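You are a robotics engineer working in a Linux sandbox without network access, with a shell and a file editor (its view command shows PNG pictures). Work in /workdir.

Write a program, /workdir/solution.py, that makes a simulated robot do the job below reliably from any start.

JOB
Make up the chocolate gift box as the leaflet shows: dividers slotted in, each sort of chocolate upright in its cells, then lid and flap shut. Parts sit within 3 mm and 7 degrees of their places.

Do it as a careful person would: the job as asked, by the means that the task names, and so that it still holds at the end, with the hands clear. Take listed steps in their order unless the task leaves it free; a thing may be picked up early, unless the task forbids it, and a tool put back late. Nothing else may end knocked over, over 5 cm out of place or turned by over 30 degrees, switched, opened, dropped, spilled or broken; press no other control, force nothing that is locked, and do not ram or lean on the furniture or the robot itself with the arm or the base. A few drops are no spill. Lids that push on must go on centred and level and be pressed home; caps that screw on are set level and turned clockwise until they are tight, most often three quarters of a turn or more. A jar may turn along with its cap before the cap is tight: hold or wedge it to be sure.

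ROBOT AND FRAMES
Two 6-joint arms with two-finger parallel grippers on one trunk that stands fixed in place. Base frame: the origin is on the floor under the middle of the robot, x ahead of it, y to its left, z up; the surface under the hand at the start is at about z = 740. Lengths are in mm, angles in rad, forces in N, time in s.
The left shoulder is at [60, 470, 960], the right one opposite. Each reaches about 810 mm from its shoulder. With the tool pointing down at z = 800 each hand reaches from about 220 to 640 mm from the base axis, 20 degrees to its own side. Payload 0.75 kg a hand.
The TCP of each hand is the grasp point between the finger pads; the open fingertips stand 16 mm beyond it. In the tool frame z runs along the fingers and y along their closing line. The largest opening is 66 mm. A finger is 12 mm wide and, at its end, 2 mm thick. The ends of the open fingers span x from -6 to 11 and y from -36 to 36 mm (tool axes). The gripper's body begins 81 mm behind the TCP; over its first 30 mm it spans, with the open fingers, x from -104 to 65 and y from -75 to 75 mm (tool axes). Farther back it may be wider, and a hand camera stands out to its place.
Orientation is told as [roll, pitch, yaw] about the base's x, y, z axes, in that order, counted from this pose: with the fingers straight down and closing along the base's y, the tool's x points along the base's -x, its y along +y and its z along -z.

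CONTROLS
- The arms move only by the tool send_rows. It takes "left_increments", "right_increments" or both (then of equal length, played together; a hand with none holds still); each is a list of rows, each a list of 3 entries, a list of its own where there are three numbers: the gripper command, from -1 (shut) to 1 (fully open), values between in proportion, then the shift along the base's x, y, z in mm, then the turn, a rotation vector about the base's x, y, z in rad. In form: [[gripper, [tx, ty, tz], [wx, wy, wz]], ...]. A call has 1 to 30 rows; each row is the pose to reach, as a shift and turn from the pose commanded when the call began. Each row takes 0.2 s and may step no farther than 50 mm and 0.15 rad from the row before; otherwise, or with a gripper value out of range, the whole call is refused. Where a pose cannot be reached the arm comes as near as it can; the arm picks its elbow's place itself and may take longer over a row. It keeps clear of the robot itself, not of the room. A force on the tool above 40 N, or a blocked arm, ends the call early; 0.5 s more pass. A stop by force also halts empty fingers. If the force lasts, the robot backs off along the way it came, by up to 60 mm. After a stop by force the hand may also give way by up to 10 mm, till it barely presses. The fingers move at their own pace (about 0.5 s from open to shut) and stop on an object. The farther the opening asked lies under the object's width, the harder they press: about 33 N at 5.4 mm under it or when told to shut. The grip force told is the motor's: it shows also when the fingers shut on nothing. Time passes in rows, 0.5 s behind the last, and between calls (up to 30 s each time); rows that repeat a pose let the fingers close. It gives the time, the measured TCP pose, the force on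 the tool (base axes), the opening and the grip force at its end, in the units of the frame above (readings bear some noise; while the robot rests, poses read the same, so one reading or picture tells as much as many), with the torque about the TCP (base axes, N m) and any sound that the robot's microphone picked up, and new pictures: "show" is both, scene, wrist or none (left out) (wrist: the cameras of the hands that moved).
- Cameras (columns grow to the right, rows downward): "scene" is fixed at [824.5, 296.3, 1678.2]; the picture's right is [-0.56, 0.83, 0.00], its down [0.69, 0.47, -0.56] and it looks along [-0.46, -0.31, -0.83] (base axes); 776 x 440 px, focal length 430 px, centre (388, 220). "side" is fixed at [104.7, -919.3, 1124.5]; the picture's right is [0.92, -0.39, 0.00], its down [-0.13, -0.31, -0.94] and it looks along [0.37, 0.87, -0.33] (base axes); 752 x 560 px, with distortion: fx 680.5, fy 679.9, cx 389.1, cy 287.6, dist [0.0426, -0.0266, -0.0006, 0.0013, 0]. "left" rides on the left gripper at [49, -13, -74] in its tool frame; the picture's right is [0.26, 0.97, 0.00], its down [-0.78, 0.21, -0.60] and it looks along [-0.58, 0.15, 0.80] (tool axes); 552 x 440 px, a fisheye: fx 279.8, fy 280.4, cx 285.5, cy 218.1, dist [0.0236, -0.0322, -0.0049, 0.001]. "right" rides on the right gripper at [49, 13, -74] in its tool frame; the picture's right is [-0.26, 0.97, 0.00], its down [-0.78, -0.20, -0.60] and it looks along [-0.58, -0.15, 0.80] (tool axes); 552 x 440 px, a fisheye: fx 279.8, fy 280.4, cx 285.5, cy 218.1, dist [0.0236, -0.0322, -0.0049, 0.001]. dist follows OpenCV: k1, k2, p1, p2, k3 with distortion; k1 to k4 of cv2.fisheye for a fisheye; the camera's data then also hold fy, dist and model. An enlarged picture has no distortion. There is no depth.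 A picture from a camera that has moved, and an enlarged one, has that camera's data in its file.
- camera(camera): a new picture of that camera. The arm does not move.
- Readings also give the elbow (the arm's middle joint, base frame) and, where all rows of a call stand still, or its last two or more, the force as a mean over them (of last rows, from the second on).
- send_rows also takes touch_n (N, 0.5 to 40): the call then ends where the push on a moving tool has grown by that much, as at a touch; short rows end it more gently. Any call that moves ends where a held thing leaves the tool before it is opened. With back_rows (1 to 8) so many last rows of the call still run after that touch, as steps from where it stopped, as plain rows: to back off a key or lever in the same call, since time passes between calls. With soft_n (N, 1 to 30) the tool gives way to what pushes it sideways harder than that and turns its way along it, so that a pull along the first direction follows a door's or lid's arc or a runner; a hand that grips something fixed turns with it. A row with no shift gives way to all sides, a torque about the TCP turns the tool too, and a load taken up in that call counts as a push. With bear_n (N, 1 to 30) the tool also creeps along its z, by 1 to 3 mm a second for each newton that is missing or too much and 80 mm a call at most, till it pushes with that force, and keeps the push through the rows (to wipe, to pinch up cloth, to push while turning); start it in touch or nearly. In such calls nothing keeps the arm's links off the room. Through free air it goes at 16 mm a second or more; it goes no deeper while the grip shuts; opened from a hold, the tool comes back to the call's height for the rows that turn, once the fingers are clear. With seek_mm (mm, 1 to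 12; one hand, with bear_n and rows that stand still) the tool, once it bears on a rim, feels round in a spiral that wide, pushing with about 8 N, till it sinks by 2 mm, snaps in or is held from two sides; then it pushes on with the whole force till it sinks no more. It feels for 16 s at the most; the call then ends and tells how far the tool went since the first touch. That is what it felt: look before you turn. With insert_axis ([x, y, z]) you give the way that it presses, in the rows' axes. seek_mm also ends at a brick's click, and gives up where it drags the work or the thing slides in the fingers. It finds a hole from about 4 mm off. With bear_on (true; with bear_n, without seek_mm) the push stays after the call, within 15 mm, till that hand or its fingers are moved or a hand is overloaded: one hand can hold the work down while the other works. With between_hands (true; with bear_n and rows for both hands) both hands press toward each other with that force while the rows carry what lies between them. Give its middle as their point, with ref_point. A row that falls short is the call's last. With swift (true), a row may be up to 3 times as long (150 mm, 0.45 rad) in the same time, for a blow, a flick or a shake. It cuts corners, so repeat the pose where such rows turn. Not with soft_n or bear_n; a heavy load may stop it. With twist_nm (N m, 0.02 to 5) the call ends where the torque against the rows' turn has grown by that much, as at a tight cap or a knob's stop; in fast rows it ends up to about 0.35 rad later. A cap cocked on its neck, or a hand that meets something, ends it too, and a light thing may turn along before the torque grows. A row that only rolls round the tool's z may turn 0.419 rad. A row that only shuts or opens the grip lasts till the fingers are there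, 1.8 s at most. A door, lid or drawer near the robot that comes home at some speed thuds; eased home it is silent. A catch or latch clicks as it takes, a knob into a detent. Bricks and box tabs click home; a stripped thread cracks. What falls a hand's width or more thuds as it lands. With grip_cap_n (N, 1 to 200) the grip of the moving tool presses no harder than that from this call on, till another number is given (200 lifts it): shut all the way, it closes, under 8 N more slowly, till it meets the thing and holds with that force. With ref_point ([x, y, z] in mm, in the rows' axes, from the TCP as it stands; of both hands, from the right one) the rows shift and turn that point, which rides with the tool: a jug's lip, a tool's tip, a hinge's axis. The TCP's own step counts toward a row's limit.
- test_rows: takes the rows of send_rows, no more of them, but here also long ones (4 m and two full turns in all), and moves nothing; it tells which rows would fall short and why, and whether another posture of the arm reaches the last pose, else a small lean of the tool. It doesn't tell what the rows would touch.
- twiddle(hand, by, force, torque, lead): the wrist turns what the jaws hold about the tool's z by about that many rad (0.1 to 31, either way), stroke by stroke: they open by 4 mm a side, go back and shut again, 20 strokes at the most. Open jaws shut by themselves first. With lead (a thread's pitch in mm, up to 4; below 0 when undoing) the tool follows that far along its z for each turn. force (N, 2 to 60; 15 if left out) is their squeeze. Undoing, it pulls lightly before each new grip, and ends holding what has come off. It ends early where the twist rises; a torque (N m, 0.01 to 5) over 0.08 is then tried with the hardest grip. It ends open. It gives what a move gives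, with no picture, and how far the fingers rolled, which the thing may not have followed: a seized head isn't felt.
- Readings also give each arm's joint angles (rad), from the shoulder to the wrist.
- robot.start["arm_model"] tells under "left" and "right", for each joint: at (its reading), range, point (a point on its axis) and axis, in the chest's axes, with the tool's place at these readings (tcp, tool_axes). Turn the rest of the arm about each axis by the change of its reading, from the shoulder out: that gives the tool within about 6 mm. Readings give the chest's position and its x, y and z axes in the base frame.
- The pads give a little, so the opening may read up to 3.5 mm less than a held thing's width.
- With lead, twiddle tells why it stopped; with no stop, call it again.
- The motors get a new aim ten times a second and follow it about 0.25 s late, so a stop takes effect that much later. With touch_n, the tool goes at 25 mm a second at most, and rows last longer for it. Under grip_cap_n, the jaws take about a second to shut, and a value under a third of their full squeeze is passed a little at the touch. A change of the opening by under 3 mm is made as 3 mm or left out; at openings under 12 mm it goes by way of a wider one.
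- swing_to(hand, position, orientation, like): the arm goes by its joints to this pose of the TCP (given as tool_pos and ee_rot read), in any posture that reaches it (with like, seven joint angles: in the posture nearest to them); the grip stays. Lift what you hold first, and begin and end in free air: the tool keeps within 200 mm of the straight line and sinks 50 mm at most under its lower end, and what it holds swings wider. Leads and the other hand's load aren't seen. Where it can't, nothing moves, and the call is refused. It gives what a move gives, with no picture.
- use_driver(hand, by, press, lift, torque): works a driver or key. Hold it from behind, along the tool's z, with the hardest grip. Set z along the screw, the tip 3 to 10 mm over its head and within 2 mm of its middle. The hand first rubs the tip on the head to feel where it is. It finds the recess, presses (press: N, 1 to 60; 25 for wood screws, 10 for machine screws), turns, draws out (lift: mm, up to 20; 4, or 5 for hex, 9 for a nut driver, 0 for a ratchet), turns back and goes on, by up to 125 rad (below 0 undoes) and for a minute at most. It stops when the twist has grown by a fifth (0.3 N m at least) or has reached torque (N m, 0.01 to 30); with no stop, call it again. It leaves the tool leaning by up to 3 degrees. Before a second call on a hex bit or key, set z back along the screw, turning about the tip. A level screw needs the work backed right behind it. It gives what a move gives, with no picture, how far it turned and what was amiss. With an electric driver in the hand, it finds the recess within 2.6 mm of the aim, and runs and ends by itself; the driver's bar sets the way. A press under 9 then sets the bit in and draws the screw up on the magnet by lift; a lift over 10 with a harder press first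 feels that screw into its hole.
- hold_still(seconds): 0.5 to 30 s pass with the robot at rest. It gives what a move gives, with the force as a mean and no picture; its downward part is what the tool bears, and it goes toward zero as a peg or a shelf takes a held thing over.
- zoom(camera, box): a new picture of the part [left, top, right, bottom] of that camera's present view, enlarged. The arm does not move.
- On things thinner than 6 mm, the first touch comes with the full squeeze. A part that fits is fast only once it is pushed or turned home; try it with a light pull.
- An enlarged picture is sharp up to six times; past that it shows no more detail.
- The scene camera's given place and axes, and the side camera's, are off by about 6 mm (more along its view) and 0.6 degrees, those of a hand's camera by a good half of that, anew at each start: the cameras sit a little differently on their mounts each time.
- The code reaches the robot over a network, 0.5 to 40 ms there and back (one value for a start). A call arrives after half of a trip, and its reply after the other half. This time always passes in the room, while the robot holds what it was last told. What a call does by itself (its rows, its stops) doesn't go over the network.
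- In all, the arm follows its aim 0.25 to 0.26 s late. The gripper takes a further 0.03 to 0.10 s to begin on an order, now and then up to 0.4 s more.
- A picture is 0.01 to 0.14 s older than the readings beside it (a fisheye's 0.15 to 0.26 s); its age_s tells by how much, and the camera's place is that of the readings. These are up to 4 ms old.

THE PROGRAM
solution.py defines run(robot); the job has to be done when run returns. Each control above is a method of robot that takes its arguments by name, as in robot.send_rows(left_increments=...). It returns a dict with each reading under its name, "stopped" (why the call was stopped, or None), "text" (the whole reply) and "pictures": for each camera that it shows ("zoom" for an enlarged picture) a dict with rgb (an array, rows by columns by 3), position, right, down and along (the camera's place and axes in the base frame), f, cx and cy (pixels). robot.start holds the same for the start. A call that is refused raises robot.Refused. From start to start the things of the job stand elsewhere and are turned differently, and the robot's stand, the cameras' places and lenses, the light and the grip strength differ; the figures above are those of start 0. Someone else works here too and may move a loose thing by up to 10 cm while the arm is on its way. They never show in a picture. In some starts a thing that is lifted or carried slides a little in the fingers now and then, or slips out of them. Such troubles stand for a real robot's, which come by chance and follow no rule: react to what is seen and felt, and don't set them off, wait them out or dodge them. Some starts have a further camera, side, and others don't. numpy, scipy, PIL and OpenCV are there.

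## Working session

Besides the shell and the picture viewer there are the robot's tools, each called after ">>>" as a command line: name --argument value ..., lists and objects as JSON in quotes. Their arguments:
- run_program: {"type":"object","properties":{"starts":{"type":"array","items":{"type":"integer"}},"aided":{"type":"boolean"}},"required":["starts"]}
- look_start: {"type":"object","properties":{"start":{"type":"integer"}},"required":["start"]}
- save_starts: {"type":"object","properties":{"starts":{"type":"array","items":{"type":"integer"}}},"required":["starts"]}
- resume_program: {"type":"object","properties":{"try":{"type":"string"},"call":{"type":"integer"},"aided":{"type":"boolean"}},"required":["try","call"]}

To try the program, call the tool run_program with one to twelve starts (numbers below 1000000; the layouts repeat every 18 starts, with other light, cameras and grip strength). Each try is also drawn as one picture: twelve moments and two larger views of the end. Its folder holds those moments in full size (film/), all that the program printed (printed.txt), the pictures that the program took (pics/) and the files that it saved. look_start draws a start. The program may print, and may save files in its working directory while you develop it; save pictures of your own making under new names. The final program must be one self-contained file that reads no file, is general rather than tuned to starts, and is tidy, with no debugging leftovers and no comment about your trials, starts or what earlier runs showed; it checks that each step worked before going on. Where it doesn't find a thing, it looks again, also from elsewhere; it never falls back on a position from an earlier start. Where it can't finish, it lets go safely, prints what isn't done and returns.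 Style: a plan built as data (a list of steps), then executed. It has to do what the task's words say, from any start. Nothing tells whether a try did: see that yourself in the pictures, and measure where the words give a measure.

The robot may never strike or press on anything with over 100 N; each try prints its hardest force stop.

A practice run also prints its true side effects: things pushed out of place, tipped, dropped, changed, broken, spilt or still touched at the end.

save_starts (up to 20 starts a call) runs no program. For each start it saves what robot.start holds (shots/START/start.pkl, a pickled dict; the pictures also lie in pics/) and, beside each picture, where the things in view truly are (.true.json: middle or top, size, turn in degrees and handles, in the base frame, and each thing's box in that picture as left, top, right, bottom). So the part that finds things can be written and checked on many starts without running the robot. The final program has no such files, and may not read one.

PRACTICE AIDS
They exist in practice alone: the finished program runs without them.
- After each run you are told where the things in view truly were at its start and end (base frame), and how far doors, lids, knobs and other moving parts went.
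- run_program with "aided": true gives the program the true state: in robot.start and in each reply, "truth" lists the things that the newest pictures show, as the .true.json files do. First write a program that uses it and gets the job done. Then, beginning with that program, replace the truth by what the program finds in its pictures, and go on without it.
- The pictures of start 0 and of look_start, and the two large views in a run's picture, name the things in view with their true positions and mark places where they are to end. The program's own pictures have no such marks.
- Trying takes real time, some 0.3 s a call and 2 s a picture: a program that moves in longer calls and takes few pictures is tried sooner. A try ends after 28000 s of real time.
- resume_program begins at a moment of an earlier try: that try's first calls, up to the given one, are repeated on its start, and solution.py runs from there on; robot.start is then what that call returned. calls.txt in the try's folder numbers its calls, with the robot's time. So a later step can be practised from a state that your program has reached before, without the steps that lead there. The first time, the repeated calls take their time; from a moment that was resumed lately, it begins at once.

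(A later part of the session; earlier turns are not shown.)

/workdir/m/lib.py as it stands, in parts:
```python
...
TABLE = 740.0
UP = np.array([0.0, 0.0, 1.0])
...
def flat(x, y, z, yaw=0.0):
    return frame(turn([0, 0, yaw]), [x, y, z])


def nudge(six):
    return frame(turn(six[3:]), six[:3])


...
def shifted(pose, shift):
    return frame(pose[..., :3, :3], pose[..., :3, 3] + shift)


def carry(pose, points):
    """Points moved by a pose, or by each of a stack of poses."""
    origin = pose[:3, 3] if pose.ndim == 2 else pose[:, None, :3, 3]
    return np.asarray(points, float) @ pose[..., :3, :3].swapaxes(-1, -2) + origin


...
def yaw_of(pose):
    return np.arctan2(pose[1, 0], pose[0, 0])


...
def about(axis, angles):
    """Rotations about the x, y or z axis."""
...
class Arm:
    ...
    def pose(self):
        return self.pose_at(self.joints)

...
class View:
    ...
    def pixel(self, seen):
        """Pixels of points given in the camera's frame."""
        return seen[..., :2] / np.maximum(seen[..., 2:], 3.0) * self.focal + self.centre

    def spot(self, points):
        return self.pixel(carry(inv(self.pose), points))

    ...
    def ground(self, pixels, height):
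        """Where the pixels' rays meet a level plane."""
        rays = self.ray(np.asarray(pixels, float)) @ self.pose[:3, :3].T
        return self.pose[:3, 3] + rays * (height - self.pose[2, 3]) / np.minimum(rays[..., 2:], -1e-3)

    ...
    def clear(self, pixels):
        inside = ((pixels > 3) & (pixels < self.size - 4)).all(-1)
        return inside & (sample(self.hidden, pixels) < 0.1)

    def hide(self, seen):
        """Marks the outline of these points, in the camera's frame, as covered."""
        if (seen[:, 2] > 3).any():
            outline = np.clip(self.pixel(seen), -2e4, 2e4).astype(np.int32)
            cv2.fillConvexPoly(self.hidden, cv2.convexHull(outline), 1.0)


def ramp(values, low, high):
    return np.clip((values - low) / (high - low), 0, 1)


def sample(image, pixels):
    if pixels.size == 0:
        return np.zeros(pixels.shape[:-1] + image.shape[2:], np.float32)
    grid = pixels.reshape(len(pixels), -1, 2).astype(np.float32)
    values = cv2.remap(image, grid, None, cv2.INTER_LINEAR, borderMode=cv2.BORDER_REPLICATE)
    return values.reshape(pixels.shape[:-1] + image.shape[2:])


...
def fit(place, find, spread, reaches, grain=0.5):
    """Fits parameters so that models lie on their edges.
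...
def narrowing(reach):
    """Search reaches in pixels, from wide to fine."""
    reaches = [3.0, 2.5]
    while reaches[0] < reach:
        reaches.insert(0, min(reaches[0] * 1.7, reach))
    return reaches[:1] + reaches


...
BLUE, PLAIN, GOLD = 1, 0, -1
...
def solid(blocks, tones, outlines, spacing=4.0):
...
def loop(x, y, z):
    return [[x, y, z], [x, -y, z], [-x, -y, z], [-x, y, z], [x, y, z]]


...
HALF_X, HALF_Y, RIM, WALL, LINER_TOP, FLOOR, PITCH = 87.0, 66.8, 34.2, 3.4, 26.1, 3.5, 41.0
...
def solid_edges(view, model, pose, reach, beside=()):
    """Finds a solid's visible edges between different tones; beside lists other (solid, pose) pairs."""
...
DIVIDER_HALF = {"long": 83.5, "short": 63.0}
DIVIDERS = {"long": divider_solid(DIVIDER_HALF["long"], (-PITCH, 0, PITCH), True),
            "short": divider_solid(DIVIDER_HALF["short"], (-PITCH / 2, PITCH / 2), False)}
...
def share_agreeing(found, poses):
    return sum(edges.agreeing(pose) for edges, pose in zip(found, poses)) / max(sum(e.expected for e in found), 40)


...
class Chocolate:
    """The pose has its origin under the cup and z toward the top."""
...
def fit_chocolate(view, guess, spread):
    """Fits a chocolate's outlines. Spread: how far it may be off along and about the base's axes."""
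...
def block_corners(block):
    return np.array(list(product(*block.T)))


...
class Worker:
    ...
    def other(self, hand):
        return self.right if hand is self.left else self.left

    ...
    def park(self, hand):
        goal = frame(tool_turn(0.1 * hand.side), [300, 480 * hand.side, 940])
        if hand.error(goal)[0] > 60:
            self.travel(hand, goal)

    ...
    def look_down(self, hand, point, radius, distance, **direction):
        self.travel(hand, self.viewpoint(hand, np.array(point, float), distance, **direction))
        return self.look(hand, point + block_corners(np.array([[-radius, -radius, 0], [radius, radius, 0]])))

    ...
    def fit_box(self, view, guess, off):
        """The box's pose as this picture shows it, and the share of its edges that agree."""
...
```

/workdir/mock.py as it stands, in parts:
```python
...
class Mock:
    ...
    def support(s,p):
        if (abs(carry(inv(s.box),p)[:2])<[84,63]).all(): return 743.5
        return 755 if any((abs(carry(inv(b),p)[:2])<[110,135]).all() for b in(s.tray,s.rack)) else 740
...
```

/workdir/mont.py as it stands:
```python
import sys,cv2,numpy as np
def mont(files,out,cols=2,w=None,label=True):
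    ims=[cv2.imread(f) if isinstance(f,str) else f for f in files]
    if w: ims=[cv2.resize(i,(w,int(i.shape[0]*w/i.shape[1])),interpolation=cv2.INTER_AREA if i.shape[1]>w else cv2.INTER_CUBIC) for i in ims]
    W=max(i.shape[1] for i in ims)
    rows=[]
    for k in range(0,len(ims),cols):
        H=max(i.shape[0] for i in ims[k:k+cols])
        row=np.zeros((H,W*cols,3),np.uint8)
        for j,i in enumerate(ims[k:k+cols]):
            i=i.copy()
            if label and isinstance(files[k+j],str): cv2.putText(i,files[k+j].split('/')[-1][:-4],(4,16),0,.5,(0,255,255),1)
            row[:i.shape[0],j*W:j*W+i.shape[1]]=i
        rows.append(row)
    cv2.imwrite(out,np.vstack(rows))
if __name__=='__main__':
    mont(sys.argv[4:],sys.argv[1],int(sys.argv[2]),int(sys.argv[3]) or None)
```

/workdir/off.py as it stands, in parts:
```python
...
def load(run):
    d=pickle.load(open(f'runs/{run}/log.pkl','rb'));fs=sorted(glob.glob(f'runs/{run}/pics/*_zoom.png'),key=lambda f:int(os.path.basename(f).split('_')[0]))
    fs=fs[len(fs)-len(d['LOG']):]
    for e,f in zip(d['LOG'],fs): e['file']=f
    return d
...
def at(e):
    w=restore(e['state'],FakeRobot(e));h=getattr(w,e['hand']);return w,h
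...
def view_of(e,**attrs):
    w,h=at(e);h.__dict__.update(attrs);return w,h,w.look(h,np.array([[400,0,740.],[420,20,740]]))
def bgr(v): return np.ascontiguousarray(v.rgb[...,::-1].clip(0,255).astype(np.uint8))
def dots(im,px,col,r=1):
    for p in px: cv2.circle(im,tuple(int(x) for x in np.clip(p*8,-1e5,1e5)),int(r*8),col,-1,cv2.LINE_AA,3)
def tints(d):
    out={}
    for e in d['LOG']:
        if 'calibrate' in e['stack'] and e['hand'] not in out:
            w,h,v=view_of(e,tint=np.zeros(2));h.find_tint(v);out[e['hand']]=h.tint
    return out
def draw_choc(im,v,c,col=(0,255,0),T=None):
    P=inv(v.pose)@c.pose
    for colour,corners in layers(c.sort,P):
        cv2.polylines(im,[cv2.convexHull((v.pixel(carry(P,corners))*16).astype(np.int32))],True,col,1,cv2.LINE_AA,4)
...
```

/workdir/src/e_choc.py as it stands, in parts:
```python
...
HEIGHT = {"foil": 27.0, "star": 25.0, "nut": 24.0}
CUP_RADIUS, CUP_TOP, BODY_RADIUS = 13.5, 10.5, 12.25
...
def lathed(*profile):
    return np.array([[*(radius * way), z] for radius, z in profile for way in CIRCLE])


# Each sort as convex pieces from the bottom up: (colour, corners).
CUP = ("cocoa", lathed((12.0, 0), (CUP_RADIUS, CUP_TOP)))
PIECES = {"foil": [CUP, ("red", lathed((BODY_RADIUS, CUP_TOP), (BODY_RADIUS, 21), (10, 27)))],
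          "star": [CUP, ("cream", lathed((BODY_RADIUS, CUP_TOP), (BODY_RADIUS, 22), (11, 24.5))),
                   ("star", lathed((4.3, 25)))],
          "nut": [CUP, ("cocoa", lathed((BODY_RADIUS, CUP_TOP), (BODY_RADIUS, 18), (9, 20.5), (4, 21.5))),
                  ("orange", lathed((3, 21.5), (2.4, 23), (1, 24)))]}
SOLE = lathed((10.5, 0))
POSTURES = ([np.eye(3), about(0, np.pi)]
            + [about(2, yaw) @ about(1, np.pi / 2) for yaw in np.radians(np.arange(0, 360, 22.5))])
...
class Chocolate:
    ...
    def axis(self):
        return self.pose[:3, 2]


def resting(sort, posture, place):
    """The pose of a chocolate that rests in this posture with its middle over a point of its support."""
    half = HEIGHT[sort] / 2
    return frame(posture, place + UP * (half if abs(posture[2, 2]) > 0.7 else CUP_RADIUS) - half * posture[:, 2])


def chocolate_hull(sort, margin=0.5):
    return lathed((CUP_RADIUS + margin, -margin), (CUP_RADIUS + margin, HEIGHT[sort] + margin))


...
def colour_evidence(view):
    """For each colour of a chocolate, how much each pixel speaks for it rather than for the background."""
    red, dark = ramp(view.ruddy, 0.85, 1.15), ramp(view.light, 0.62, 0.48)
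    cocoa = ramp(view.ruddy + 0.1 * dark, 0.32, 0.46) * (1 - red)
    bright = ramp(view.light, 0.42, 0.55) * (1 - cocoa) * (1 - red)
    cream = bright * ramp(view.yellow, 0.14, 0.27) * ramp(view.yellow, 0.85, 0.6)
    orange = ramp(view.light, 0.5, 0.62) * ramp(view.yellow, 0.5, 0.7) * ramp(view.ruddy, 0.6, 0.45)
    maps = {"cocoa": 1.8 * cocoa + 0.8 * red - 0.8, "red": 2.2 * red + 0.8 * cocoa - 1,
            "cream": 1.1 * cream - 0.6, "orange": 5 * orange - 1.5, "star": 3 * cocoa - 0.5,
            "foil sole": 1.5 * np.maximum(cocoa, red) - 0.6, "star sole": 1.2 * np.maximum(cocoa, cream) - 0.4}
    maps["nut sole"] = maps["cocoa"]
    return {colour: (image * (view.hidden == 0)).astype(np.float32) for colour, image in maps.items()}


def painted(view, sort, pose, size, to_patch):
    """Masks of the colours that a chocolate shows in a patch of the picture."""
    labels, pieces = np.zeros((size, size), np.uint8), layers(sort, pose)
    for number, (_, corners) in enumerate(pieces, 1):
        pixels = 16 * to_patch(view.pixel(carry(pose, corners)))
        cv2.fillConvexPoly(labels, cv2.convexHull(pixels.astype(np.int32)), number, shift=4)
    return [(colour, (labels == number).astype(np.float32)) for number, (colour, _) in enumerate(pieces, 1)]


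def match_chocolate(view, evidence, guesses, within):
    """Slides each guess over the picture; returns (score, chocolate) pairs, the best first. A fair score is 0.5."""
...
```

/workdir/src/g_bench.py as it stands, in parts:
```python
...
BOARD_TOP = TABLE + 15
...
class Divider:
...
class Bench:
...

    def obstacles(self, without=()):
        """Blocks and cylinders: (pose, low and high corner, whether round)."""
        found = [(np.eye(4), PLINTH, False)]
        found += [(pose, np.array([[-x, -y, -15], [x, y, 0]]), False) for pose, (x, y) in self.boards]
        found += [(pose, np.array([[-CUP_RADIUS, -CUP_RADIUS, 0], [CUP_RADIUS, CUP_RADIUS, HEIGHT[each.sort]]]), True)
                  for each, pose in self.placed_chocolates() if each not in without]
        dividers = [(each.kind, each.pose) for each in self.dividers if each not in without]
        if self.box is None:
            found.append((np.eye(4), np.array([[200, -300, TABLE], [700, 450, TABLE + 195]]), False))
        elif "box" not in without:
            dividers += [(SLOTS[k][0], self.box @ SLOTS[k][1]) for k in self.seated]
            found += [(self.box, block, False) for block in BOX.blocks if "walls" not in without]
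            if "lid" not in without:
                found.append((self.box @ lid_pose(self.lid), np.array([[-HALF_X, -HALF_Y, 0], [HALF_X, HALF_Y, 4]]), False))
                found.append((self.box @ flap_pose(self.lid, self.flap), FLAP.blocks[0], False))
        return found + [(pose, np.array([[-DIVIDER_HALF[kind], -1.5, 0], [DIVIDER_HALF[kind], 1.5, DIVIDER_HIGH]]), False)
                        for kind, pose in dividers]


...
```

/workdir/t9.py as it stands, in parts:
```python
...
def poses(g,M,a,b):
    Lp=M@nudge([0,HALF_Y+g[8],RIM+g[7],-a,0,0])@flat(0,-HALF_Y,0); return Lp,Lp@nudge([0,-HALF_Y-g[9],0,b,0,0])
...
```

View /workdir/v/a.png

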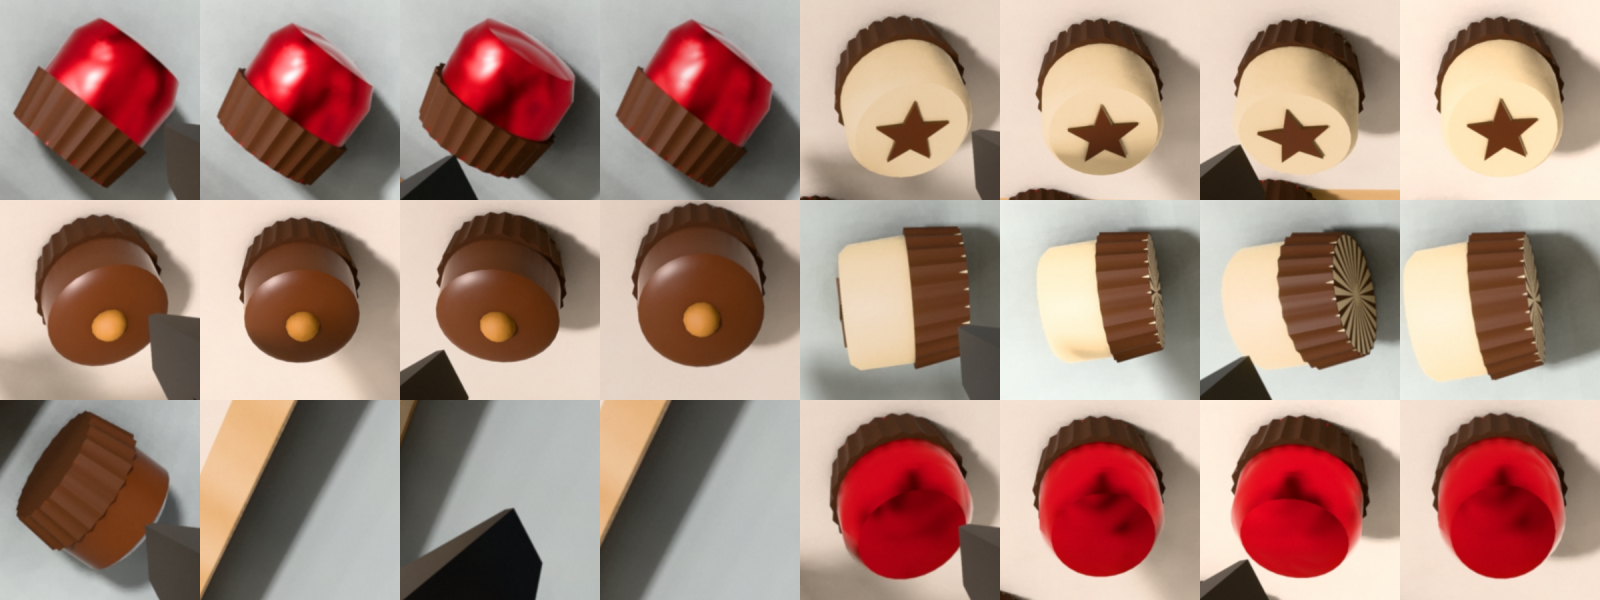

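```bash
cd /workdir; cat > t14.py <<'E'
exec(open('off.py').read())
out={}
for run in ('019_start3','019_start12'):
  d=load(run);T=tints(d)
  tr=[t for t in d['SEEN'].values() if t['name'].endswith('chocolate')]
  b=[t for t in d['SEEN'].values() if 'box' in t['name']][0];B=flat(*b['centre'][:2],740,np.radians(b['yaw']))
  for e in d['LOG'][2:19]:
    w,h,v=view_of(e,tint=T[e['hand']])
    if w.bench.box is None: continue
    box,sh=w.fit_box(v,w.bench.box,14)
    if sh<.7: continue
    v.pose=B@inv(box)@v.pose
    for t in tr:
        if t['tilt']: continue
        s={'foi':'foil','sta':'star','nut':'nut'}[t['name'][:3]];c=Chocolate(s,flat(*t['centre'][:2],740 if t['centre'][2]<760 else 755))
        px=v.spot(c.middle);dist=norm(c.middle-v.pose[:3,3]);size=27*v.focal/carry(inv(v.pose),c.middle)[2]
        if not v.clear(px+np.array([[0,0],[1,1],[-1,1],[1,-1],[-1,-1]])*size*.7).all() or size<35: continue
        f,sh2=fit_chocolate(v,c,[20,20,20,.01,.01,.01]);f,sh2=fit_chocolate(v,f,[20,20,20,.01,.01,.01])
        if sh2>.8: print(e['n'],s,round(size),round(dist),np.round(dist/norm(f.middle-v.pose[:3,3]),3),round(sh2,2))
E
python3 t14.py
```

```text
12 foil 43 286 1.016 0.88
```

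```bash
cd /workdir; python3 - <<'E'
s=open('src/e_choc.py').read()
s=s.replace('''CUP = ("cocoa", lathed((12.0, 0), (CUP_RADIUS, CUP_TOP)))
PIECES = {"foil": [CUP, ("red", lathed((BODY_RADIUS, CUP_TOP), (BODY_RADIUS, 21), (10, 27)))],
          "star": [CUP, ("cream", lathed((BODY_RADIUS, CUP_TOP), (BODY_RADIUS, 22), (11, 24.5))),
                   ("star", lathed((4.3, 25)))],
          "nut": [CUP, ("cocoa", lathed((BODY_RADIUS, CUP_TOP), (BODY_RADIUS, 18), (9, 20.5), (4, 21.5))),
                  ("orange", lathed((3, 21.5), (2.4, 23), (1, 24)))]}''','''CUP = ("cocoa", lathed((12.6, 0), (14.2, CUP_TOP)))
PIECES = {"foil": [CUP, ("red", lathed((12.7, CUP_TOP), (12.7, 21), (10, 26)))],
          "star": [CUP, ("cream", lathed((13.1, CUP_TOP), (12.7, 22), (11.3, 24.5))),
                   ("star", lathed((4.5, 25)))],
          "nut": [CUP, ("cocoa", lathed((13.2, CUP_TOP), (13.2, 19), (9, 21.5), (4, 22.5))),
                  ("orange", lathed((3.5, 22.5), (2.6, 24), (1, 25)))]}''')
s=s.replace('''    cream = bright * ramp(view.yellow, 0.14, 0.27) * ramp(view.yellow, 0.85, 0.6)
''','''    cream = bright * ramp(view.yellow + 0.4 * ramp(view.light, 0.85, 1.05) ** 2, 0.13, 0.25) * ramp(view.yellow, 0.8, 0.55)
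''')
s=s.replace('"cream": 1.1 * cream - 0.6,','"cream": 0.9 * cream - 0.3 - 0.6 * np.maximum(cocoa, red),')
s+='''

def identify(view, evidence, place, within, sorts=tuple(HEIGHT), off=4.0):
    """The chocolate that best explains the picture near a point of its support, and how well (1 is fair)."""
    guesses = [Chocolate(sort, resting(sort, posture, place)) for sort in sorts for posture in POSTURES]
    matches = match_chocolate(view, evidence, guesses, within)
    rivals = []
    for score, each in matches:
        if score > max(0.2, matches[0][0] - 0.25) and len(rivals) < 4 and not any(
                each.sort == rival.sort and each.axis @ rival.axis > 0.6 for rival in rivals):
            rivals.append(each)
    best = 0.0, None
    for each in rivals:
        lying = abs(each.axis[2]) < 0.7
        each, share = fit_chocolate(view, each, [3, 3, off] + ([0.05, 0.05, 0.3] if lying else [0.02] * 3))
        merit = match_chocolate(view, evidence, [each], 1)[0][0] + share
        if share > 0.5 and merit > best[0]:
            best = merit, each
    return best


def chocolate_marks(view, evidence):
    """Points of the table near which a picture shows chocolate colours."""
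    plan = view.plan(TABLE + 20)
    x, y, _ = np.moveaxis(plan, -1, 0)
    scale = view.focal / np.maximum(carry(inv(view.pose), plan.reshape(-1, 3))[:, 2], 1).reshape(x.shape)
    marked = ((np.maximum(evidence["cocoa"], evidence["red"]) > 0.4) & (x > 190) & (x < 740) & (abs(y) < 600)
              & (scale > 0.45))
    grid = np.zeros((400, 250), np.float32)
    np.add.at(grid, ((y[marked] / 3 + 200).astype(int), (x[marked] / 3).astype(int)), 1 / (9 * scale[marked] ** 2))
    grid = cv2.GaussianBlur(grid, (0, 0), 2.3)
    rows, columns = np.nonzero((grid > 0.06) & (grid >= ndimage.maximum_filter(grid, 7)))
    return [np.array([3 * column + 1.5, 3 * (row - 200) + 1.5, TABLE + 20]) for row, column in zip(rows, columns)]
'''
open('src/e_choc.py','w').write(s)
s=open('src/g_bench.py').read()
s=s.replace('''    def obstacles(self, without=()):
        """Blocks''','''    def support(self, point):
        """The point of the table, a board or the box's floor under a point."""
        tops = [(pose, halves) for pose, halves in self.boards] + [(shifted(self.box, FLOOR * UP), (HALF_X, HALF_Y))]
        heights = [pose[2, 3] for pose, halves in tops if (abs(carry(inv(pose), point)[:2]) < halves).all()]
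        return np.array([point[0], point[1], max(heights, default=TABLE)])

    def obstacles(self, without=()):
        """Blocks''')
s+='''

def patches(views, test, height, cell=2.0):
    """Rectangles (pose, half sizes, area) round the patches of a level plane whose pixels mostly pass a test."""
    x, y = np.meshgrid(np.arange(180, 800, cell), np.arange(-640, 680, cell))
    points = np.stack([x, y, np.full_like(x, height)], -1)
    votes = np.zeros(x.shape)
    for view in views:
        seen = carry(inv(view.pose), points.reshape(-1, 3)).reshape(points.shape)
        pixels = view.pixel(seen)
        votes += (sample(test(view).astype(np.float32), pixels) - 0.4) * view.clear(pixels) * (seen[..., 2] > 50) \\
            / norm(seen, axis=-1) ** 4
    labels, count = ndimage.label(ndimage.binary_opening(ndimage.binary_closing(votes > 0, iterations=2)))
    found = []
    for label in range(1, count + 1):
        inside = points[labels == label][:, :2].astype(np.float32)
        middle, sizes, angle = cv2.minAreaRect(inside)
        pose = flat(*middle, height, np.radians(angle + 90 * (sizes[1] > sizes[0])))
        found.append((pose, np.sort(sizes)[::-1] / 2, len(inside) * cell ** 2))
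    return found


def is_wood(view):
    return (view.yellow > 0.3) & (view.ruddy > 0.17) & (view.ruddy < 0.42) & (view.light > 0.4)


def is_gold(view):
    return (view.yellow > 0.95) & (view.ruddy < 0.33)
'''
open('src/g_bench.py','w').write(s)
E
cat > t15.py <<'E'
exec(open('off.py').read())
ims=[]
for run in ('019_start3','019_start12'):
    d=load(run);T=tints(d)
    tr=[t for t in d['SEEN'].values() if t['name'].endswith('chocolate')]
    vs=[view_of(e,tint=T[e['hand']]) for e in d['LOG'][11:19]];w=vs[0][0];views=[v for _,_,v in vs]
    P=[p for p in patches(views,is_wood,755) if p[1][1]>40]
    for p,h,a in P: print(p[:2,3],np.degrees(yaw_of(p)).round(),h*2,a)
    w.bench.boards=[p[:2] for p in P]
    for p,h,a in patches(views[-1:],is_gold,768): print('  gold',p[:2,3],np.degrees(yaw_of(p)).round(),h*2,a)
    for k,v in enumerate(views):
        im=bgr(v);t0=time.time();ev=colour_evidence(v);ms=chocolate_marks(v,ev);r=[]
        for p,h in w.bench.boards: cv2.polylines(im,[v.spot(carry(p,loop(*h,0))).astype(np.int32)],False,(255,0,255))
        for m in ms:
            sup=w.bench.support(m);sup=np.r_[v.ground(v.spot(m),sup[2]+13)[:2],sup[2]]
            merit,c=identify(v,ev,sup,12);dots(im,[v.spot(m)],(255,0,0),2)
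            if c is not None:
                draw_choc(im,v,c);t=min(tr,key=lambda t:norm(c.middle-t['centre']));cv2.putText(im,f'{c.sort[0]}{c.axis[2]:.0f} {merit:.1f}',tuple((v.spot(c.middle)+[12,0]).astype(int)),0,.55,(255,0,255),2)
                r.append(f"{c.sort[0]}{c.axis[2]:.0f}/{t['name'][0]}{t['tilt']} {merit:.1f} {(c.middle-t['centre']).round().astype(int)}")
        print(k,len(ms),round(time.time()-t0,1),r)
        if k in(0,1,2,3,5,7): ims.append(im)
mont(ims,'v/a.png',4,400)
E
python3 t15.py
```

```text
[517.3 268.3] 88.0 [288.7 234. ] 61608.0
  gold [558.1 262. ] 89.0 [171.8  26.4] 3252.0
  gold [597. 200.] 90.0 [48. 26.] 904.0
  gold [516.1 264.1] 89.0 [131.8  22.5] 2100.0
  gold [474.2 266. ] 89.0 [131.9  18.5] 1736.0
  gold [432. 269.] 90.0 [130.  16.] 1444.0
  gold [600.9 316.7] 86.0 [57.6 29.4] 1336.0
0 11 0.9 ['f-0/f0 1.2 [ 6 -8  1]', 's1/s0 1.2 [ 17 -15 -14]', 'f-0/f0 1.8 [ 22 -15 -13]', 's0/s96 1.0 [  1 -11   0]', 'n-1/n0 1.4 [ 11 -11 -10]', 's0/f0 1.4 [-46 -49 -13]', 'f1/f0 2.1 [ 9 -5 -8]', 'f1/s0 2.1 [69 12 -8]', 'n0/f0 1.8 [-194  107  -15]']
1 8 0.6 ['s1/s0 1.2 [ 14  -6 -14]', 's1/s0 1.2 [ 14  -5 -12]', 'f1/f0 2.0 [15 -5 -9]', 'n1/n0 1.5 [ 10 -11 -21]', 's0/s96 1.1 [13 -2  1]', 'f1/f0 2.1 [10  0 -5]', 'f1/s0 2.1 [66 18 -6]']
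2 12 1.0 ['n0/n90 1.7 [ 9 -5  0]', 'n-1/n0 1.1 [ 7 -5 -2]', 'n1/n0 1.7 [  6  -6 -13]', 'f0/f0 1.5 [ 6 -5  4]', 'f1/f0 2.1 [ 10  -2 -13]', 'n1/n0 1.7 [ 6 -3 -5]', 's1/s0 1.3 [ 7 -1 -8]', 'f-0/f0 1.2 [  3   5 -16]', 's1/s0 1.4 [ 8 -6  1]', 'f1/s0 2.0 [62 19 -9]']
3 13 1.1 ['n-0/n90 1.3 [ 4 -3  0]', 's-1/n0 1.2 [ 6 -4 -3]', 'n1/n0 1.4 [ 14  -4 -16]', 'f1/f0 2.0 [ 6 -4 -4]', 'f1/f0 1.9 [ 12   1 -14]', 's1/s96 0.8 [-5 -4 -4]', 's-0/f0 1.6 [-48 -50 -15]', 'n-0/f0 1.7 [-201  -24  -13]', 'f1/f0 2.1 [  7   2 -12]']
4 4 0.4 ['f1/f0 0.8 [ -6 -27 -14]', 'f1/s0 2.2 [ 49  -2 -11]']
5 1 0.1 ['f0/s0 1.4 [ 76   3 -13]']
6 0 0.0 []
7 0 0.0 []
[464.4 347.6] 81.0 [274.9 226.5] 57780.0
  gold [545.1 330.5] 81.0 [168.3  25.4] 3164.0
  gold [503.2 337.2] 80.0 [166.4  22.6] 2728.0
  gold [461.  344.2] 80.0 [127.6  21.1] 1808.0
  gold [418.6 350.9] 81.0 [125.6  20.1] 1720.0
  gold [377.1 357.8] 81.0 [123.6  16.1] 1192.0
0 10 0.8 ['f1/f90 2.0 [ 80 -38   6]', 'n0/n90 2.1 [  3 -10   1]', 'f0/f90 1.9 [ 2 -2 -4]', 's1/n90 1.1 [-65  29  -2]', 's1/n90 1.1 [-65  29  -2]', 'n0/n90 1.6 [ 5 -3 -1]', 'n-0/f90 1.4 [-111  153    1]']
1 6 0.5 ['f1/f0 2.0 [ 12 -13  -9]', 's1/s0 1.1 [ 11 -10 -12]', 'f1/f0 1.7 [ 9 -6 -5]', 'n-0/n90 2.0 [13 -7  1]', 'n-0/n90 1.7 [15 -1  7]']
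2 9 0.7 ['s-0/s96 1.3 [ 3 -5  7]', 'f1/f0 2.1 [  8  -7 -13]', 's1/s0 1.1 [ 6 -6 -4]', 'n1/n0 1.0 [  0  -1 -12]', 'f1/f0 2.0 [  5  -2 -14]', 'f1/f90 1.9 [ 83 -30   6]', 'n-0/n90 2.0 [10 -9  0]', 's1/n90 1.2 [-66  39   3]']
3 11 0.9 ['s0/s96 1.0 [ 1 -7  0]', 's-1/n0 1.5 [ 3 -2  0]', 'f1/f0 2.1 [ 11  -6 -14]', 's0/s96 1.3 [ 2 -2  2]', 's-1/n0 1.4 [  7  -1 -16]', 'f1/f0 2.1 [  9  -3 -15]', 'f1/f90 2.1 [ 84 -30   1]', 'n0/n90 1.8 [ 2 -6  0]', 'f0/f90 1.9 [ 6  0 -5]', 'n-0/n90 2.0 [ 7 -4  1]']
4 5 0.4 ['s1/n90 1.3 [-68  21  -2]']
5 1 0.1 ['s1/n90 1.3 [-57  26  -2]']
6 0 0.0 []
7 0 0.0 []
```

View /workdir/v/a.png

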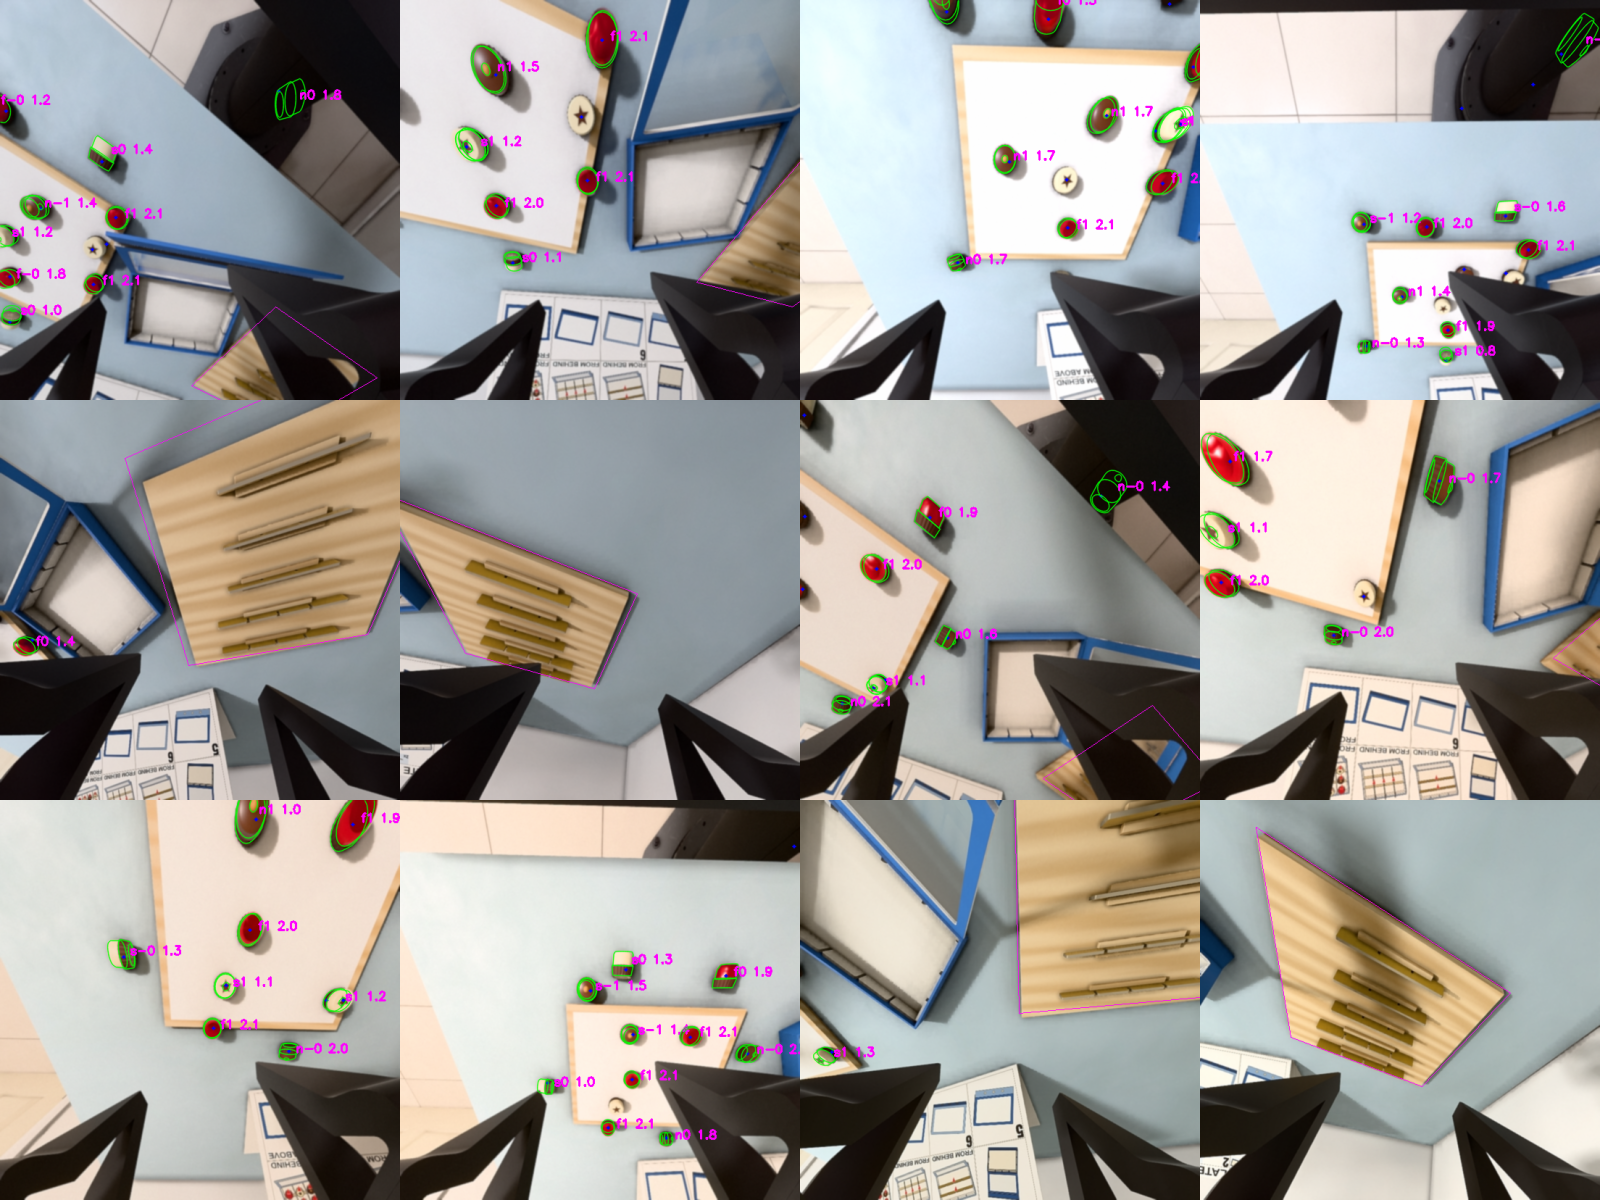

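```bash
cd /workdir; python3 - <<'E'
s=open('src/e_choc.py').read()
s=s.replace('''"star sole": 1.2 * np.maximum(cocoa, cream) - 0.4}''','''"star sole": cream + 0.3 * cocoa - 0.2,
            "around": -np.maximum(cocoa, red)}''')
s=s.replace('''    return [(colour, (labels == number).astype(np.float32)) for number, (colour, _) in enumerate(pieces, 1)]
''','''    inside = (labels > 0).astype(np.float32)
    around = cv2.dilate(inside, np.ones((9, 9))) - cv2.dilate(inside, np.ones((3, 3)))
    return [("around", around)] + [(colour, inside * (labels == number)) for number, (colour, _) in enumerate(pieces, 1)]
''')
s=s.replace('''ramp(view.light, 0.5, 0.62) * ramp(view.yellow, 0.5, 0.7) * ramp(view.ruddy, 0.6, 0.45)''','''ramp(view.light, 0.48, 0.6) * ramp(view.yellow, 0.45, 0.65) * ramp(view.ruddy, 0.7, 0.5)''')
a=s.index('def identify');b=s.index('def chocolate_marks')
s=s[:a]+'''def rest_guesses(places):
    return [Chocolate(sort, resting(sort, posture, place)) for place in places for sort in HEIGHT for posture in POSTURES]


def identify(view, places, within):
    """The chocolate that a close picture shows near one of these points of support, or None."""
    evidence = colour_evidence(view)
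    matches = match_chocolate(view, evidence, rest_guesses(places), within)
    rivals = []
    for score, each in matches:
        if score > max(0.15, matches[0][0] - 0.3) and len(rivals) < 5 and not any(
                each.sort == rival.sort and each.axis @ rival.axis > 0.6 for rival in rivals):
            rivals.append(each)
    best, most = None, 0.9
    for each in rivals:
        each, share = fit_chocolate(view, each, [5, 5, 8, 0.06, 0.06, 0.3 if abs(each.axis[2]) < 0.7 else 0.01])
        merit = match_chocolate(view, evidence, [each], 1)[0][0] + share
        if share > 0.45 and merit > most:
            best, most = each, merit
    return best


'''+s[b:]
open('src/e_choc.py','w').write(s)
s=open('src/g_bench.py').read()
a=s.index('def patches');
s=s[:a].rstrip()+'\n'
s=s.replace('''    def support(self, point):
        """The point of the table, a board or the box's floor under a point."""
        tops = [(pose, halves) for pose, halves in self.boards] + [(shifted(self.box, FLOOR * UP), (HALF_X, HALF_Y))]
        heights = [pose[2, 3] for pose, halves in tops if (abs(carry(inv(pose), point)[:2]) < halves).all()]
        return np.array([point[0], point[1], max(heights, default=TABLE)])
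''','''    def supports(self, point, doubt=0.0):
        """The heights of what may lie under a point that is known only so well: table, board or box."""
        tops = self.boards + [(shifted(self.box, FLOOR * UP), np.array([HALF_X, HALF_Y]))]
        outside = [(abs(carry(inv(pose), point)[:2]) - halves).max() for pose, halves in tops]
        return ([pose[2, 3] for (pose, _), far in zip(tops, outside) if far < doubt]
                + [TABLE] * int(min(outside) >= -doubt))
''')
open('src/g_bench.py','w').write(s)
E
cat > src/i_survey.py <<'E'


# ------------------------------------------------------------------ surveying the table

# Where to look: hand, point of the table, and slant from straight down.
SURVEY = [("right", 330, -130, 0.25), ("right", 560, -130, 0.6), ("right", 560, -370, 0.55), ("right", 330, -370, 0.3),
          ("left", 320, 120, 0.3), ("left", 450, 370, 0.6), ("left", 540, 130, 0.6)]
RAIL = solid([[[-60, -7, 0], [60, 7, 5.5]]], [PLAIN], [])


def patches(views, test, height, cell=2.0):
    """The connected patches, as arrays of points, where any view of a level plane passes a test."""
    x, y = np.meshgrid(np.arange(205, 800, cell), np.arange(-640, 680, cell))
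    points = np.stack([x, y, np.full_like(x, height)], -1)
    marked = np.zeros(x.shape, bool)
    for view in views:
        seen = carry(inv(view.pose), points.reshape(-1, 3)).reshape(points.shape)
        pixels = view.pixel(seen)
        marked |= ndimage.binary_opening((sample(test(view).astype(np.float32), pixels) > 0.5) & view.clear(pixels)
                                         & (seen[..., 2] > 50) & (norm(seen, axis=-1) < 480))
    labels, count = ndimage.label(ndimage.binary_dilation(marked, iterations=2))
    return [points[marked & (labels == label)] for label in range(1, count + 1)]


def rectangle(points, side, cell=2.0):
    """The pose and half sizes of the rectangle whose sides run along so much of a patch, or None."""
    def profiles(yaw):
        local = (points - points.mean(0)) @ about(2, yaw)
        return [np.histogram(local[:, axis], bins)[0] * cell / 2 for axis in (0, 1)]

    bins = np.arange(-400, 401, 2 * cell)
    yaw = max(np.radians(np.arange(0.5, 90, 1.0)),
              key=lambda yaw: sum(((profile[2:] - profile[:-2]) ** 2).sum() for profile in profiles(yaw)))
    filled = [np.flatnonzero(profile > side) for profile in profiles(yaw)]
    if min(map(len, filled)) == 0:
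        return None
    low, high = np.transpose([bins[[where[0], where[-1] + 1]] for where in filled])
    return flat(*points.mean(0), yaw) @ flat(*(low + high) / 2, 0), (high - low) / 2


def find_boards(views):
    def is_wood(view):
        return (view.yellow > 0.33) & (view.ruddy > 0.18) & (view.ruddy < 0.42) & (view.light > 0.45)

    wood = [patch for patch in patches(views, is_wood, BOARD_TOP) if len(patch) > 150]
    halves = [[patch for patch in wood if side * (patch[:, 1].mean() - 100) > 0 and patch[:, 0].min() < 700]
              for side in (-1, 1)]
    boards = [rectangle(np.vstack(half), 90) for half in halves if half]
    return [board for board in boards if board is not None]


def fit_divider(view, divider, off):
    """A standing divider's pose as this picture shows it, and the share of its edges that agree."""
    start = inv(view.pose) @ divider.pose
    x, _, found = fit(lambda x: [start @ nudge(x)],
                      lambda poses, reach: [solid_edges(view, DIVIDERS[divider.kind], poses[0], reach, [(RAIL, poses[0])])],
                      [off, off, off, 0.02, 0.03, off / 120], narrowing(off * view.focal / start[2, 3].clip(80)))
    return divider.pose @ nudge(x), share_agreeing(found, [start @ nudge(x)])


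def find_dividers(bench, view):
    """Standing dividers whose gold faces this picture shows."""
    dividers = []
    for patch in patches([view], lambda view: (view.yellow > 0.95) & (view.ruddy < 0.36), BOARD_TOP + 12):
        middle, sizes, angle = cv2.minAreaRect(patch[:, :2].astype(np.float32))
        kind = min(DIVIDER_HALF, key=lambda kind: abs(2 * DIVIDER_HALF[kind] - max(sizes)))
        if abs(2 * DIVIDER_HALF[kind] - max(sizes)) < 18 and len(patch) > 100:
            guess = flat(*middle, bench.supports(patch.mean(0))[0], np.radians(angle + 90 * (sizes[1] > sizes[0])))
            pose, share = fit_divider(view, Divider(kind, guess), 6)
            if share > 0.45:
                dividers.append(Divider(kind, pose))
    return dividers


def find_chocolates(bench, views):
    """Loose chocolates, the surest first."""
    sightings = []
    for view in views:
        evidence = colour_evidence(view)
        for mark in chocolate_marks(view, evidence):
            places = [np.r_[view.ground(view.spot(mark), top + 14)[:2], top] for top in bench.supports(mark, 6)]
            score, each = match_chocolate(view, evidence, rest_guesses(places), 12)[0]
            sight = each.middle - view.pose[:3, 3]
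            whole = view.clear(view.spot(carry(each.pose, chocolate_hull(each.sort)))).mean()
            if score > 0.25 and whole > 0.6:
                sightings.append((min(score, 0.6) * whole * sight[2] ** 2 / norm(sight) ** 3, view, each))
    found = []
    for _, view, each in sorted(sightings, key=lambda sighting: -sighting[0]):
        if all(norm((each.middle - other.middle)[:2]) > (20 if view is seen_in else 26) for seen_in, other in found):
            found.append((view, each))
    return [each for _, each in found]


def survey(work, stops=SURVEY, offset=(0, 0)):
    """Looks over the table, and notes the boards, the dividers and the chocolates that are still loose."""
    bench, views, dividers = work.bench, [], []
    for name, x, y, slant in stops:
        hand = getattr(work, name)
        work.park(work.other(hand))
        view = work.look_down(hand, (x + offset[0], y + offset[1], TABLE), 180, 330, slant=slant, azimuth=0)
        view.hide(carry(inv(view.pose) @ bench.box, block_corners(np.array([[-93, -73, 0], [93, 73, RIM]]))))
        views.append(view)
    bench.boards = bench.boards or find_boards(views)
    for view in views:
        dividers += [new for new in find_dividers(bench, view)
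                     if all(norm(new.pose[:2, 3] - old.pose[:2, 3]) > 22 for old in dividers)]
    bench.dividers = dividers
    bench.chocolates = find_chocolates(bench, views)
E
cat > t15.py <<'E'
exec(open('off.py').read())
ims=[]
for run in sys.argv[1:]:
    d=load(run);T=tints(d)
    tr=[t for t in d['SEEN'].values() if t['name'].endswith('chocolate')]
    es=[e for e in d['LOG'] if 'survey' in e['stack']][:7] or d['LOG'][11:19]
    vs=[view_of(e,tint=T[e['hand']]) for e in es];w=vs[0][0];views=[v for _,_,v in vs];bench=w.bench;t0=time.time()
    for v in views: v.hide(carry(inv(v.pose) @ bench.box, block_corners(np.array([[-93, -73, 0], [93, 73, RIM]]))))
    bench.boards=find_boards(views)
    for p,h in bench.boards: print(p[:2,3],np.degrees(yaw_of(p)).round(),h*2)
    for k,v in enumerate(views):
        for x in find_dividers(bench,v): print(' ',k,x.kind,x.pose[:3,3],np.degrees(yaw_of(x.pose)).round(),round(fit_divider(v,x,2)[1],2))
    cs=find_chocolates(bench,views);print(len(cs),time.time()-t0)
    for c in cs:
        t=min(tr,key=lambda t:norm(c.middle-t['centre'])) if tr else dict(name='?',tilt='',centre=[0,0,0]);print(f"{c.sort[0]}{c.axis[2]:.0f}/{t['name'][0]}{t['tilt']} {(c.middle-t['centre']).round().astype(int)}",end='; ')
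    print()
    for k,v in enumerate(views[:4]):
        im=bgr(v)
        for p,h in bench.boards: cv2.polylines(im,[v.spot(carry(p,loop(*h,0))).astype(np.int32)],False,(255,0,255))
        for c in cs:
            if carry(inv(v.pose),c.middle)[2]>50: draw_choc(im,v,c);cv2.putText(im,f'{c.sort[0]}{c.axis[2]:.0f}',tuple((v.spot(c.middle)+[12,0]).astype(int)),0,.55,(255,0,255),2)
        ims.append(im)
mont(ims,'v/a.png',4,400)
E
python3 t15.py 019_start3 019_start12
```

```text
[516.5 266.2] 86.0 [284. 228.]
  4 short [511.3 265.1 756.5] 86.0 0.73
  5 long [609.5 269.7 756.9] 88.0 0.78
  6 short [593.8 295.4 753.8] 88.0 0.93
  7 long [561.5 263.7 754.7] 87.0 0.94
  7 short [517.  266.1 756.5] 88.0 0.83
  7 short [474.5 268.3 757.2] 88.0 0.84
  7 short [432.3 270.2 757.9] 88.0 0.83
19 4.450605392456055
f1/f0 [  9   0 -14]; n1/n0 [  6  -4 -15]; f1/s0 [ 68  18 -14]; f1/f0 [ 6 -3  0]; s1/s0 [ 12  -1 -14]; n1/n0 [ 11  -6 -15]; s0/f0 [-46 -48 -14]; s1/s0 [  7  -1 -14]; n-1/f0 [-173  263  -16]; n-1/f0 [-186  312  -16]; f1/f0 [ 11  -1 -14]; n0/n90 [ 8 -4  0]; n-1/f0 [-205   87  -16]; n1/n0 [ 7 -4  0]; n-1/f0 [-164  -48  -16]; n-1/f0 [-202  -24  -16]; s0/s96 [13 -2  0]; s0/s0 [ 12 -30 -14]; f1/s0 [ 50  -3 -14]; 
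[466.8 340.5] 78.0 [272. 220.]
  7 long [551.2 329.8 753.4] 80.0 0.99
  7 long [509.1 336.7 753.2] 80.0 0.94
  7 short [466.4 343.6 753.3] 81.0 0.83
  7 short [424.5 350.6 753.6] 81.0 0.83
  7 short [382.7 357.4 754. ] 81.0 0.88
13 3.7344601154327393
n0/n90 [14  0  0]; n1/n0 [ 3 -2  0]; f1/f0 [  9  -6 -14]; f1/f0 [  4  -1 -14]; n1/n0 [  7  -1 -15]; f0/f90 [2 0 0]; s1/n90 [-59  35   0]; s1/s0 [  7  -4 -14]; f1/n0 [  5  87 -14]; s0/s96 [ 3 -1  0]; s0/s96 [ 2 -7  0]; n0/n90 [13 -7  0]; n0/f90 [-112  153    0]; 
```

View /workdir/v/a.png

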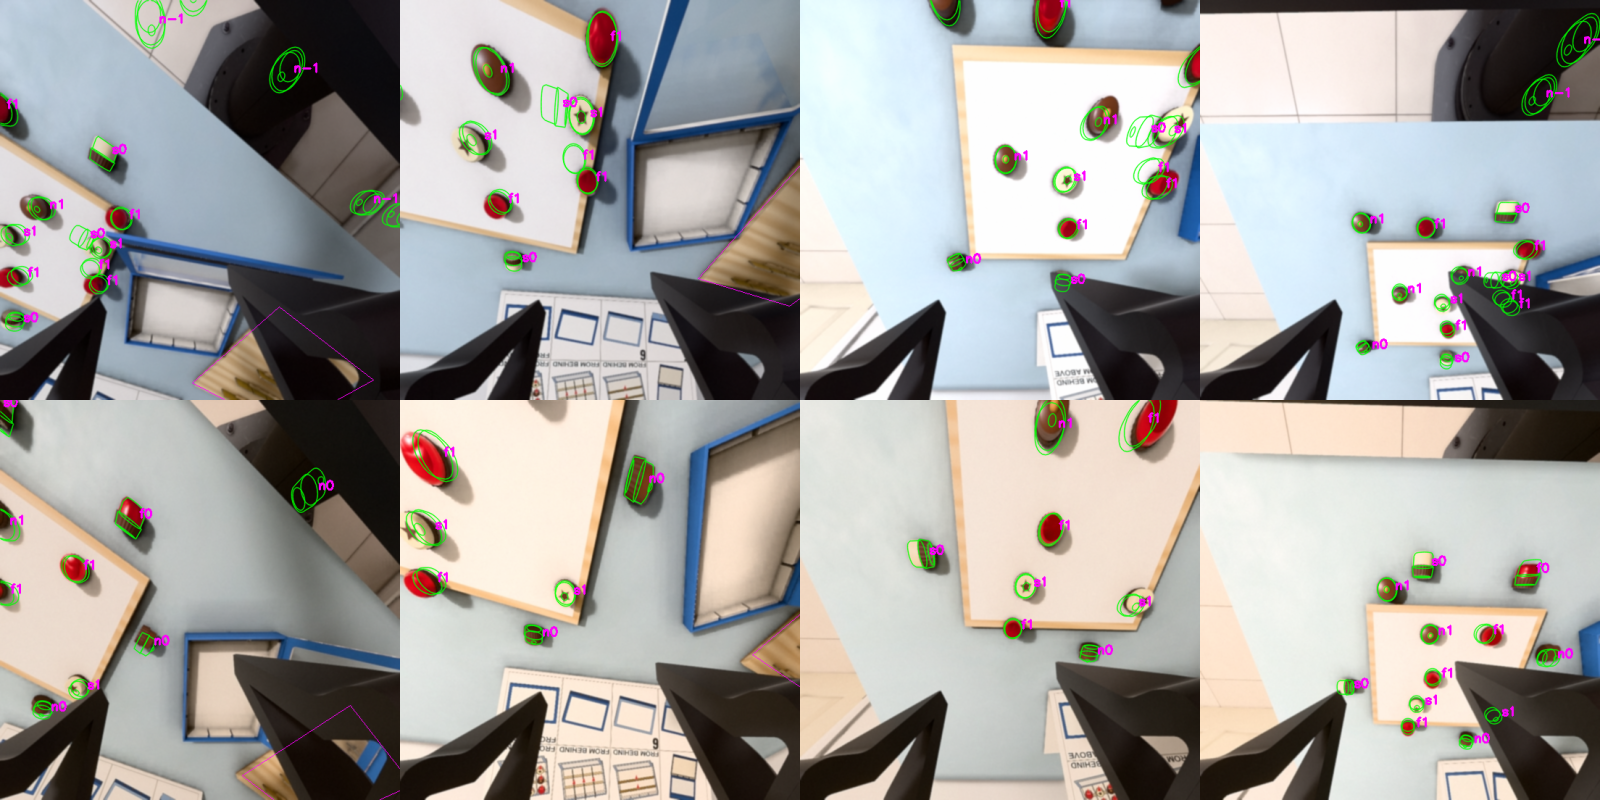

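```bash
cd /workdir; cat > t16.py <<'E'
exec(open('off.py').read())
ims=[]
for run in sys.argv[1:]:
    d=load(run);T=tints(d)
    es=[e for e in d['LOG'] if 'survey' in e['stack']][:7] or d['LOG'][11:19]
    vs=[view_of(e,tint=T[e['hand']]) for e in es];w=vs[0][0];views=[v for _,_,v in vs];bench=w.bench;t0=time.time()
    for v in views: v.hide(carry(inv(v.pose) @ bench.box, block_corners(np.array([[-93, -73, 0], [93, 73, RIM]]))))
    P=patches(views,lambda view:(view.yellow > 0.33) & (view.ruddy > 0.18) & (view.ruddy < 0.42) & (view.light > 0.45),755)
    im=np.zeros((320,660,3),np.uint8)
    for k,p in enumerate(P): im[(p[:,0]/2-100).astype(int),(p[:,1]/2+320).astype(int)]=np.random.RandomState(k).randint(80,255,3)
    ims.append(im);print([(len(p),p.mean(0)) for p in P if len(p)>150])
    for v in views[:4]:
        m=(v.yellow>.33)&(v.ruddy>.18)&(v.ruddy<.42)&(v.light>.45);print(np.percentile(v.yellow[m],[10,50,90])*100,np.percentile(v.ruddy[m],[10,50,90])*100)
mont(ims,'v/a.png',2,660)
E
python3 t16.py 019_start3 019_start12
```

```text
[(180, array([ 457.8, -141.2,  755. ])), (13614, array([514.6, 268.3, 755. ]))]
[33.8 38.5 65.9] [20.6 22.2 26.1]
[33.9 41.  65.2] [20.8 22.7 26.2]
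[33.5 36.  57.3] [21.3 22.2 32.1]
[33.5 35.4 51.1] [21.2 22.  36.6]
[(165, array([ 563.1, -282.3,  755. ])), (782, array([ 509.1, -134.1,  755. ])), (12768, array([468.8, 340.1, 755. ]))]
[34.  41.  63.5] [19.8 21.8 24.7]
[34.2 39.3 53.6] [19.6 21.5 24.1]
[33.8 37.4 57.3] [20.3 21.9 37.9]
[33.4 35.4 53.3] [20.5 21.8 39. ]
```

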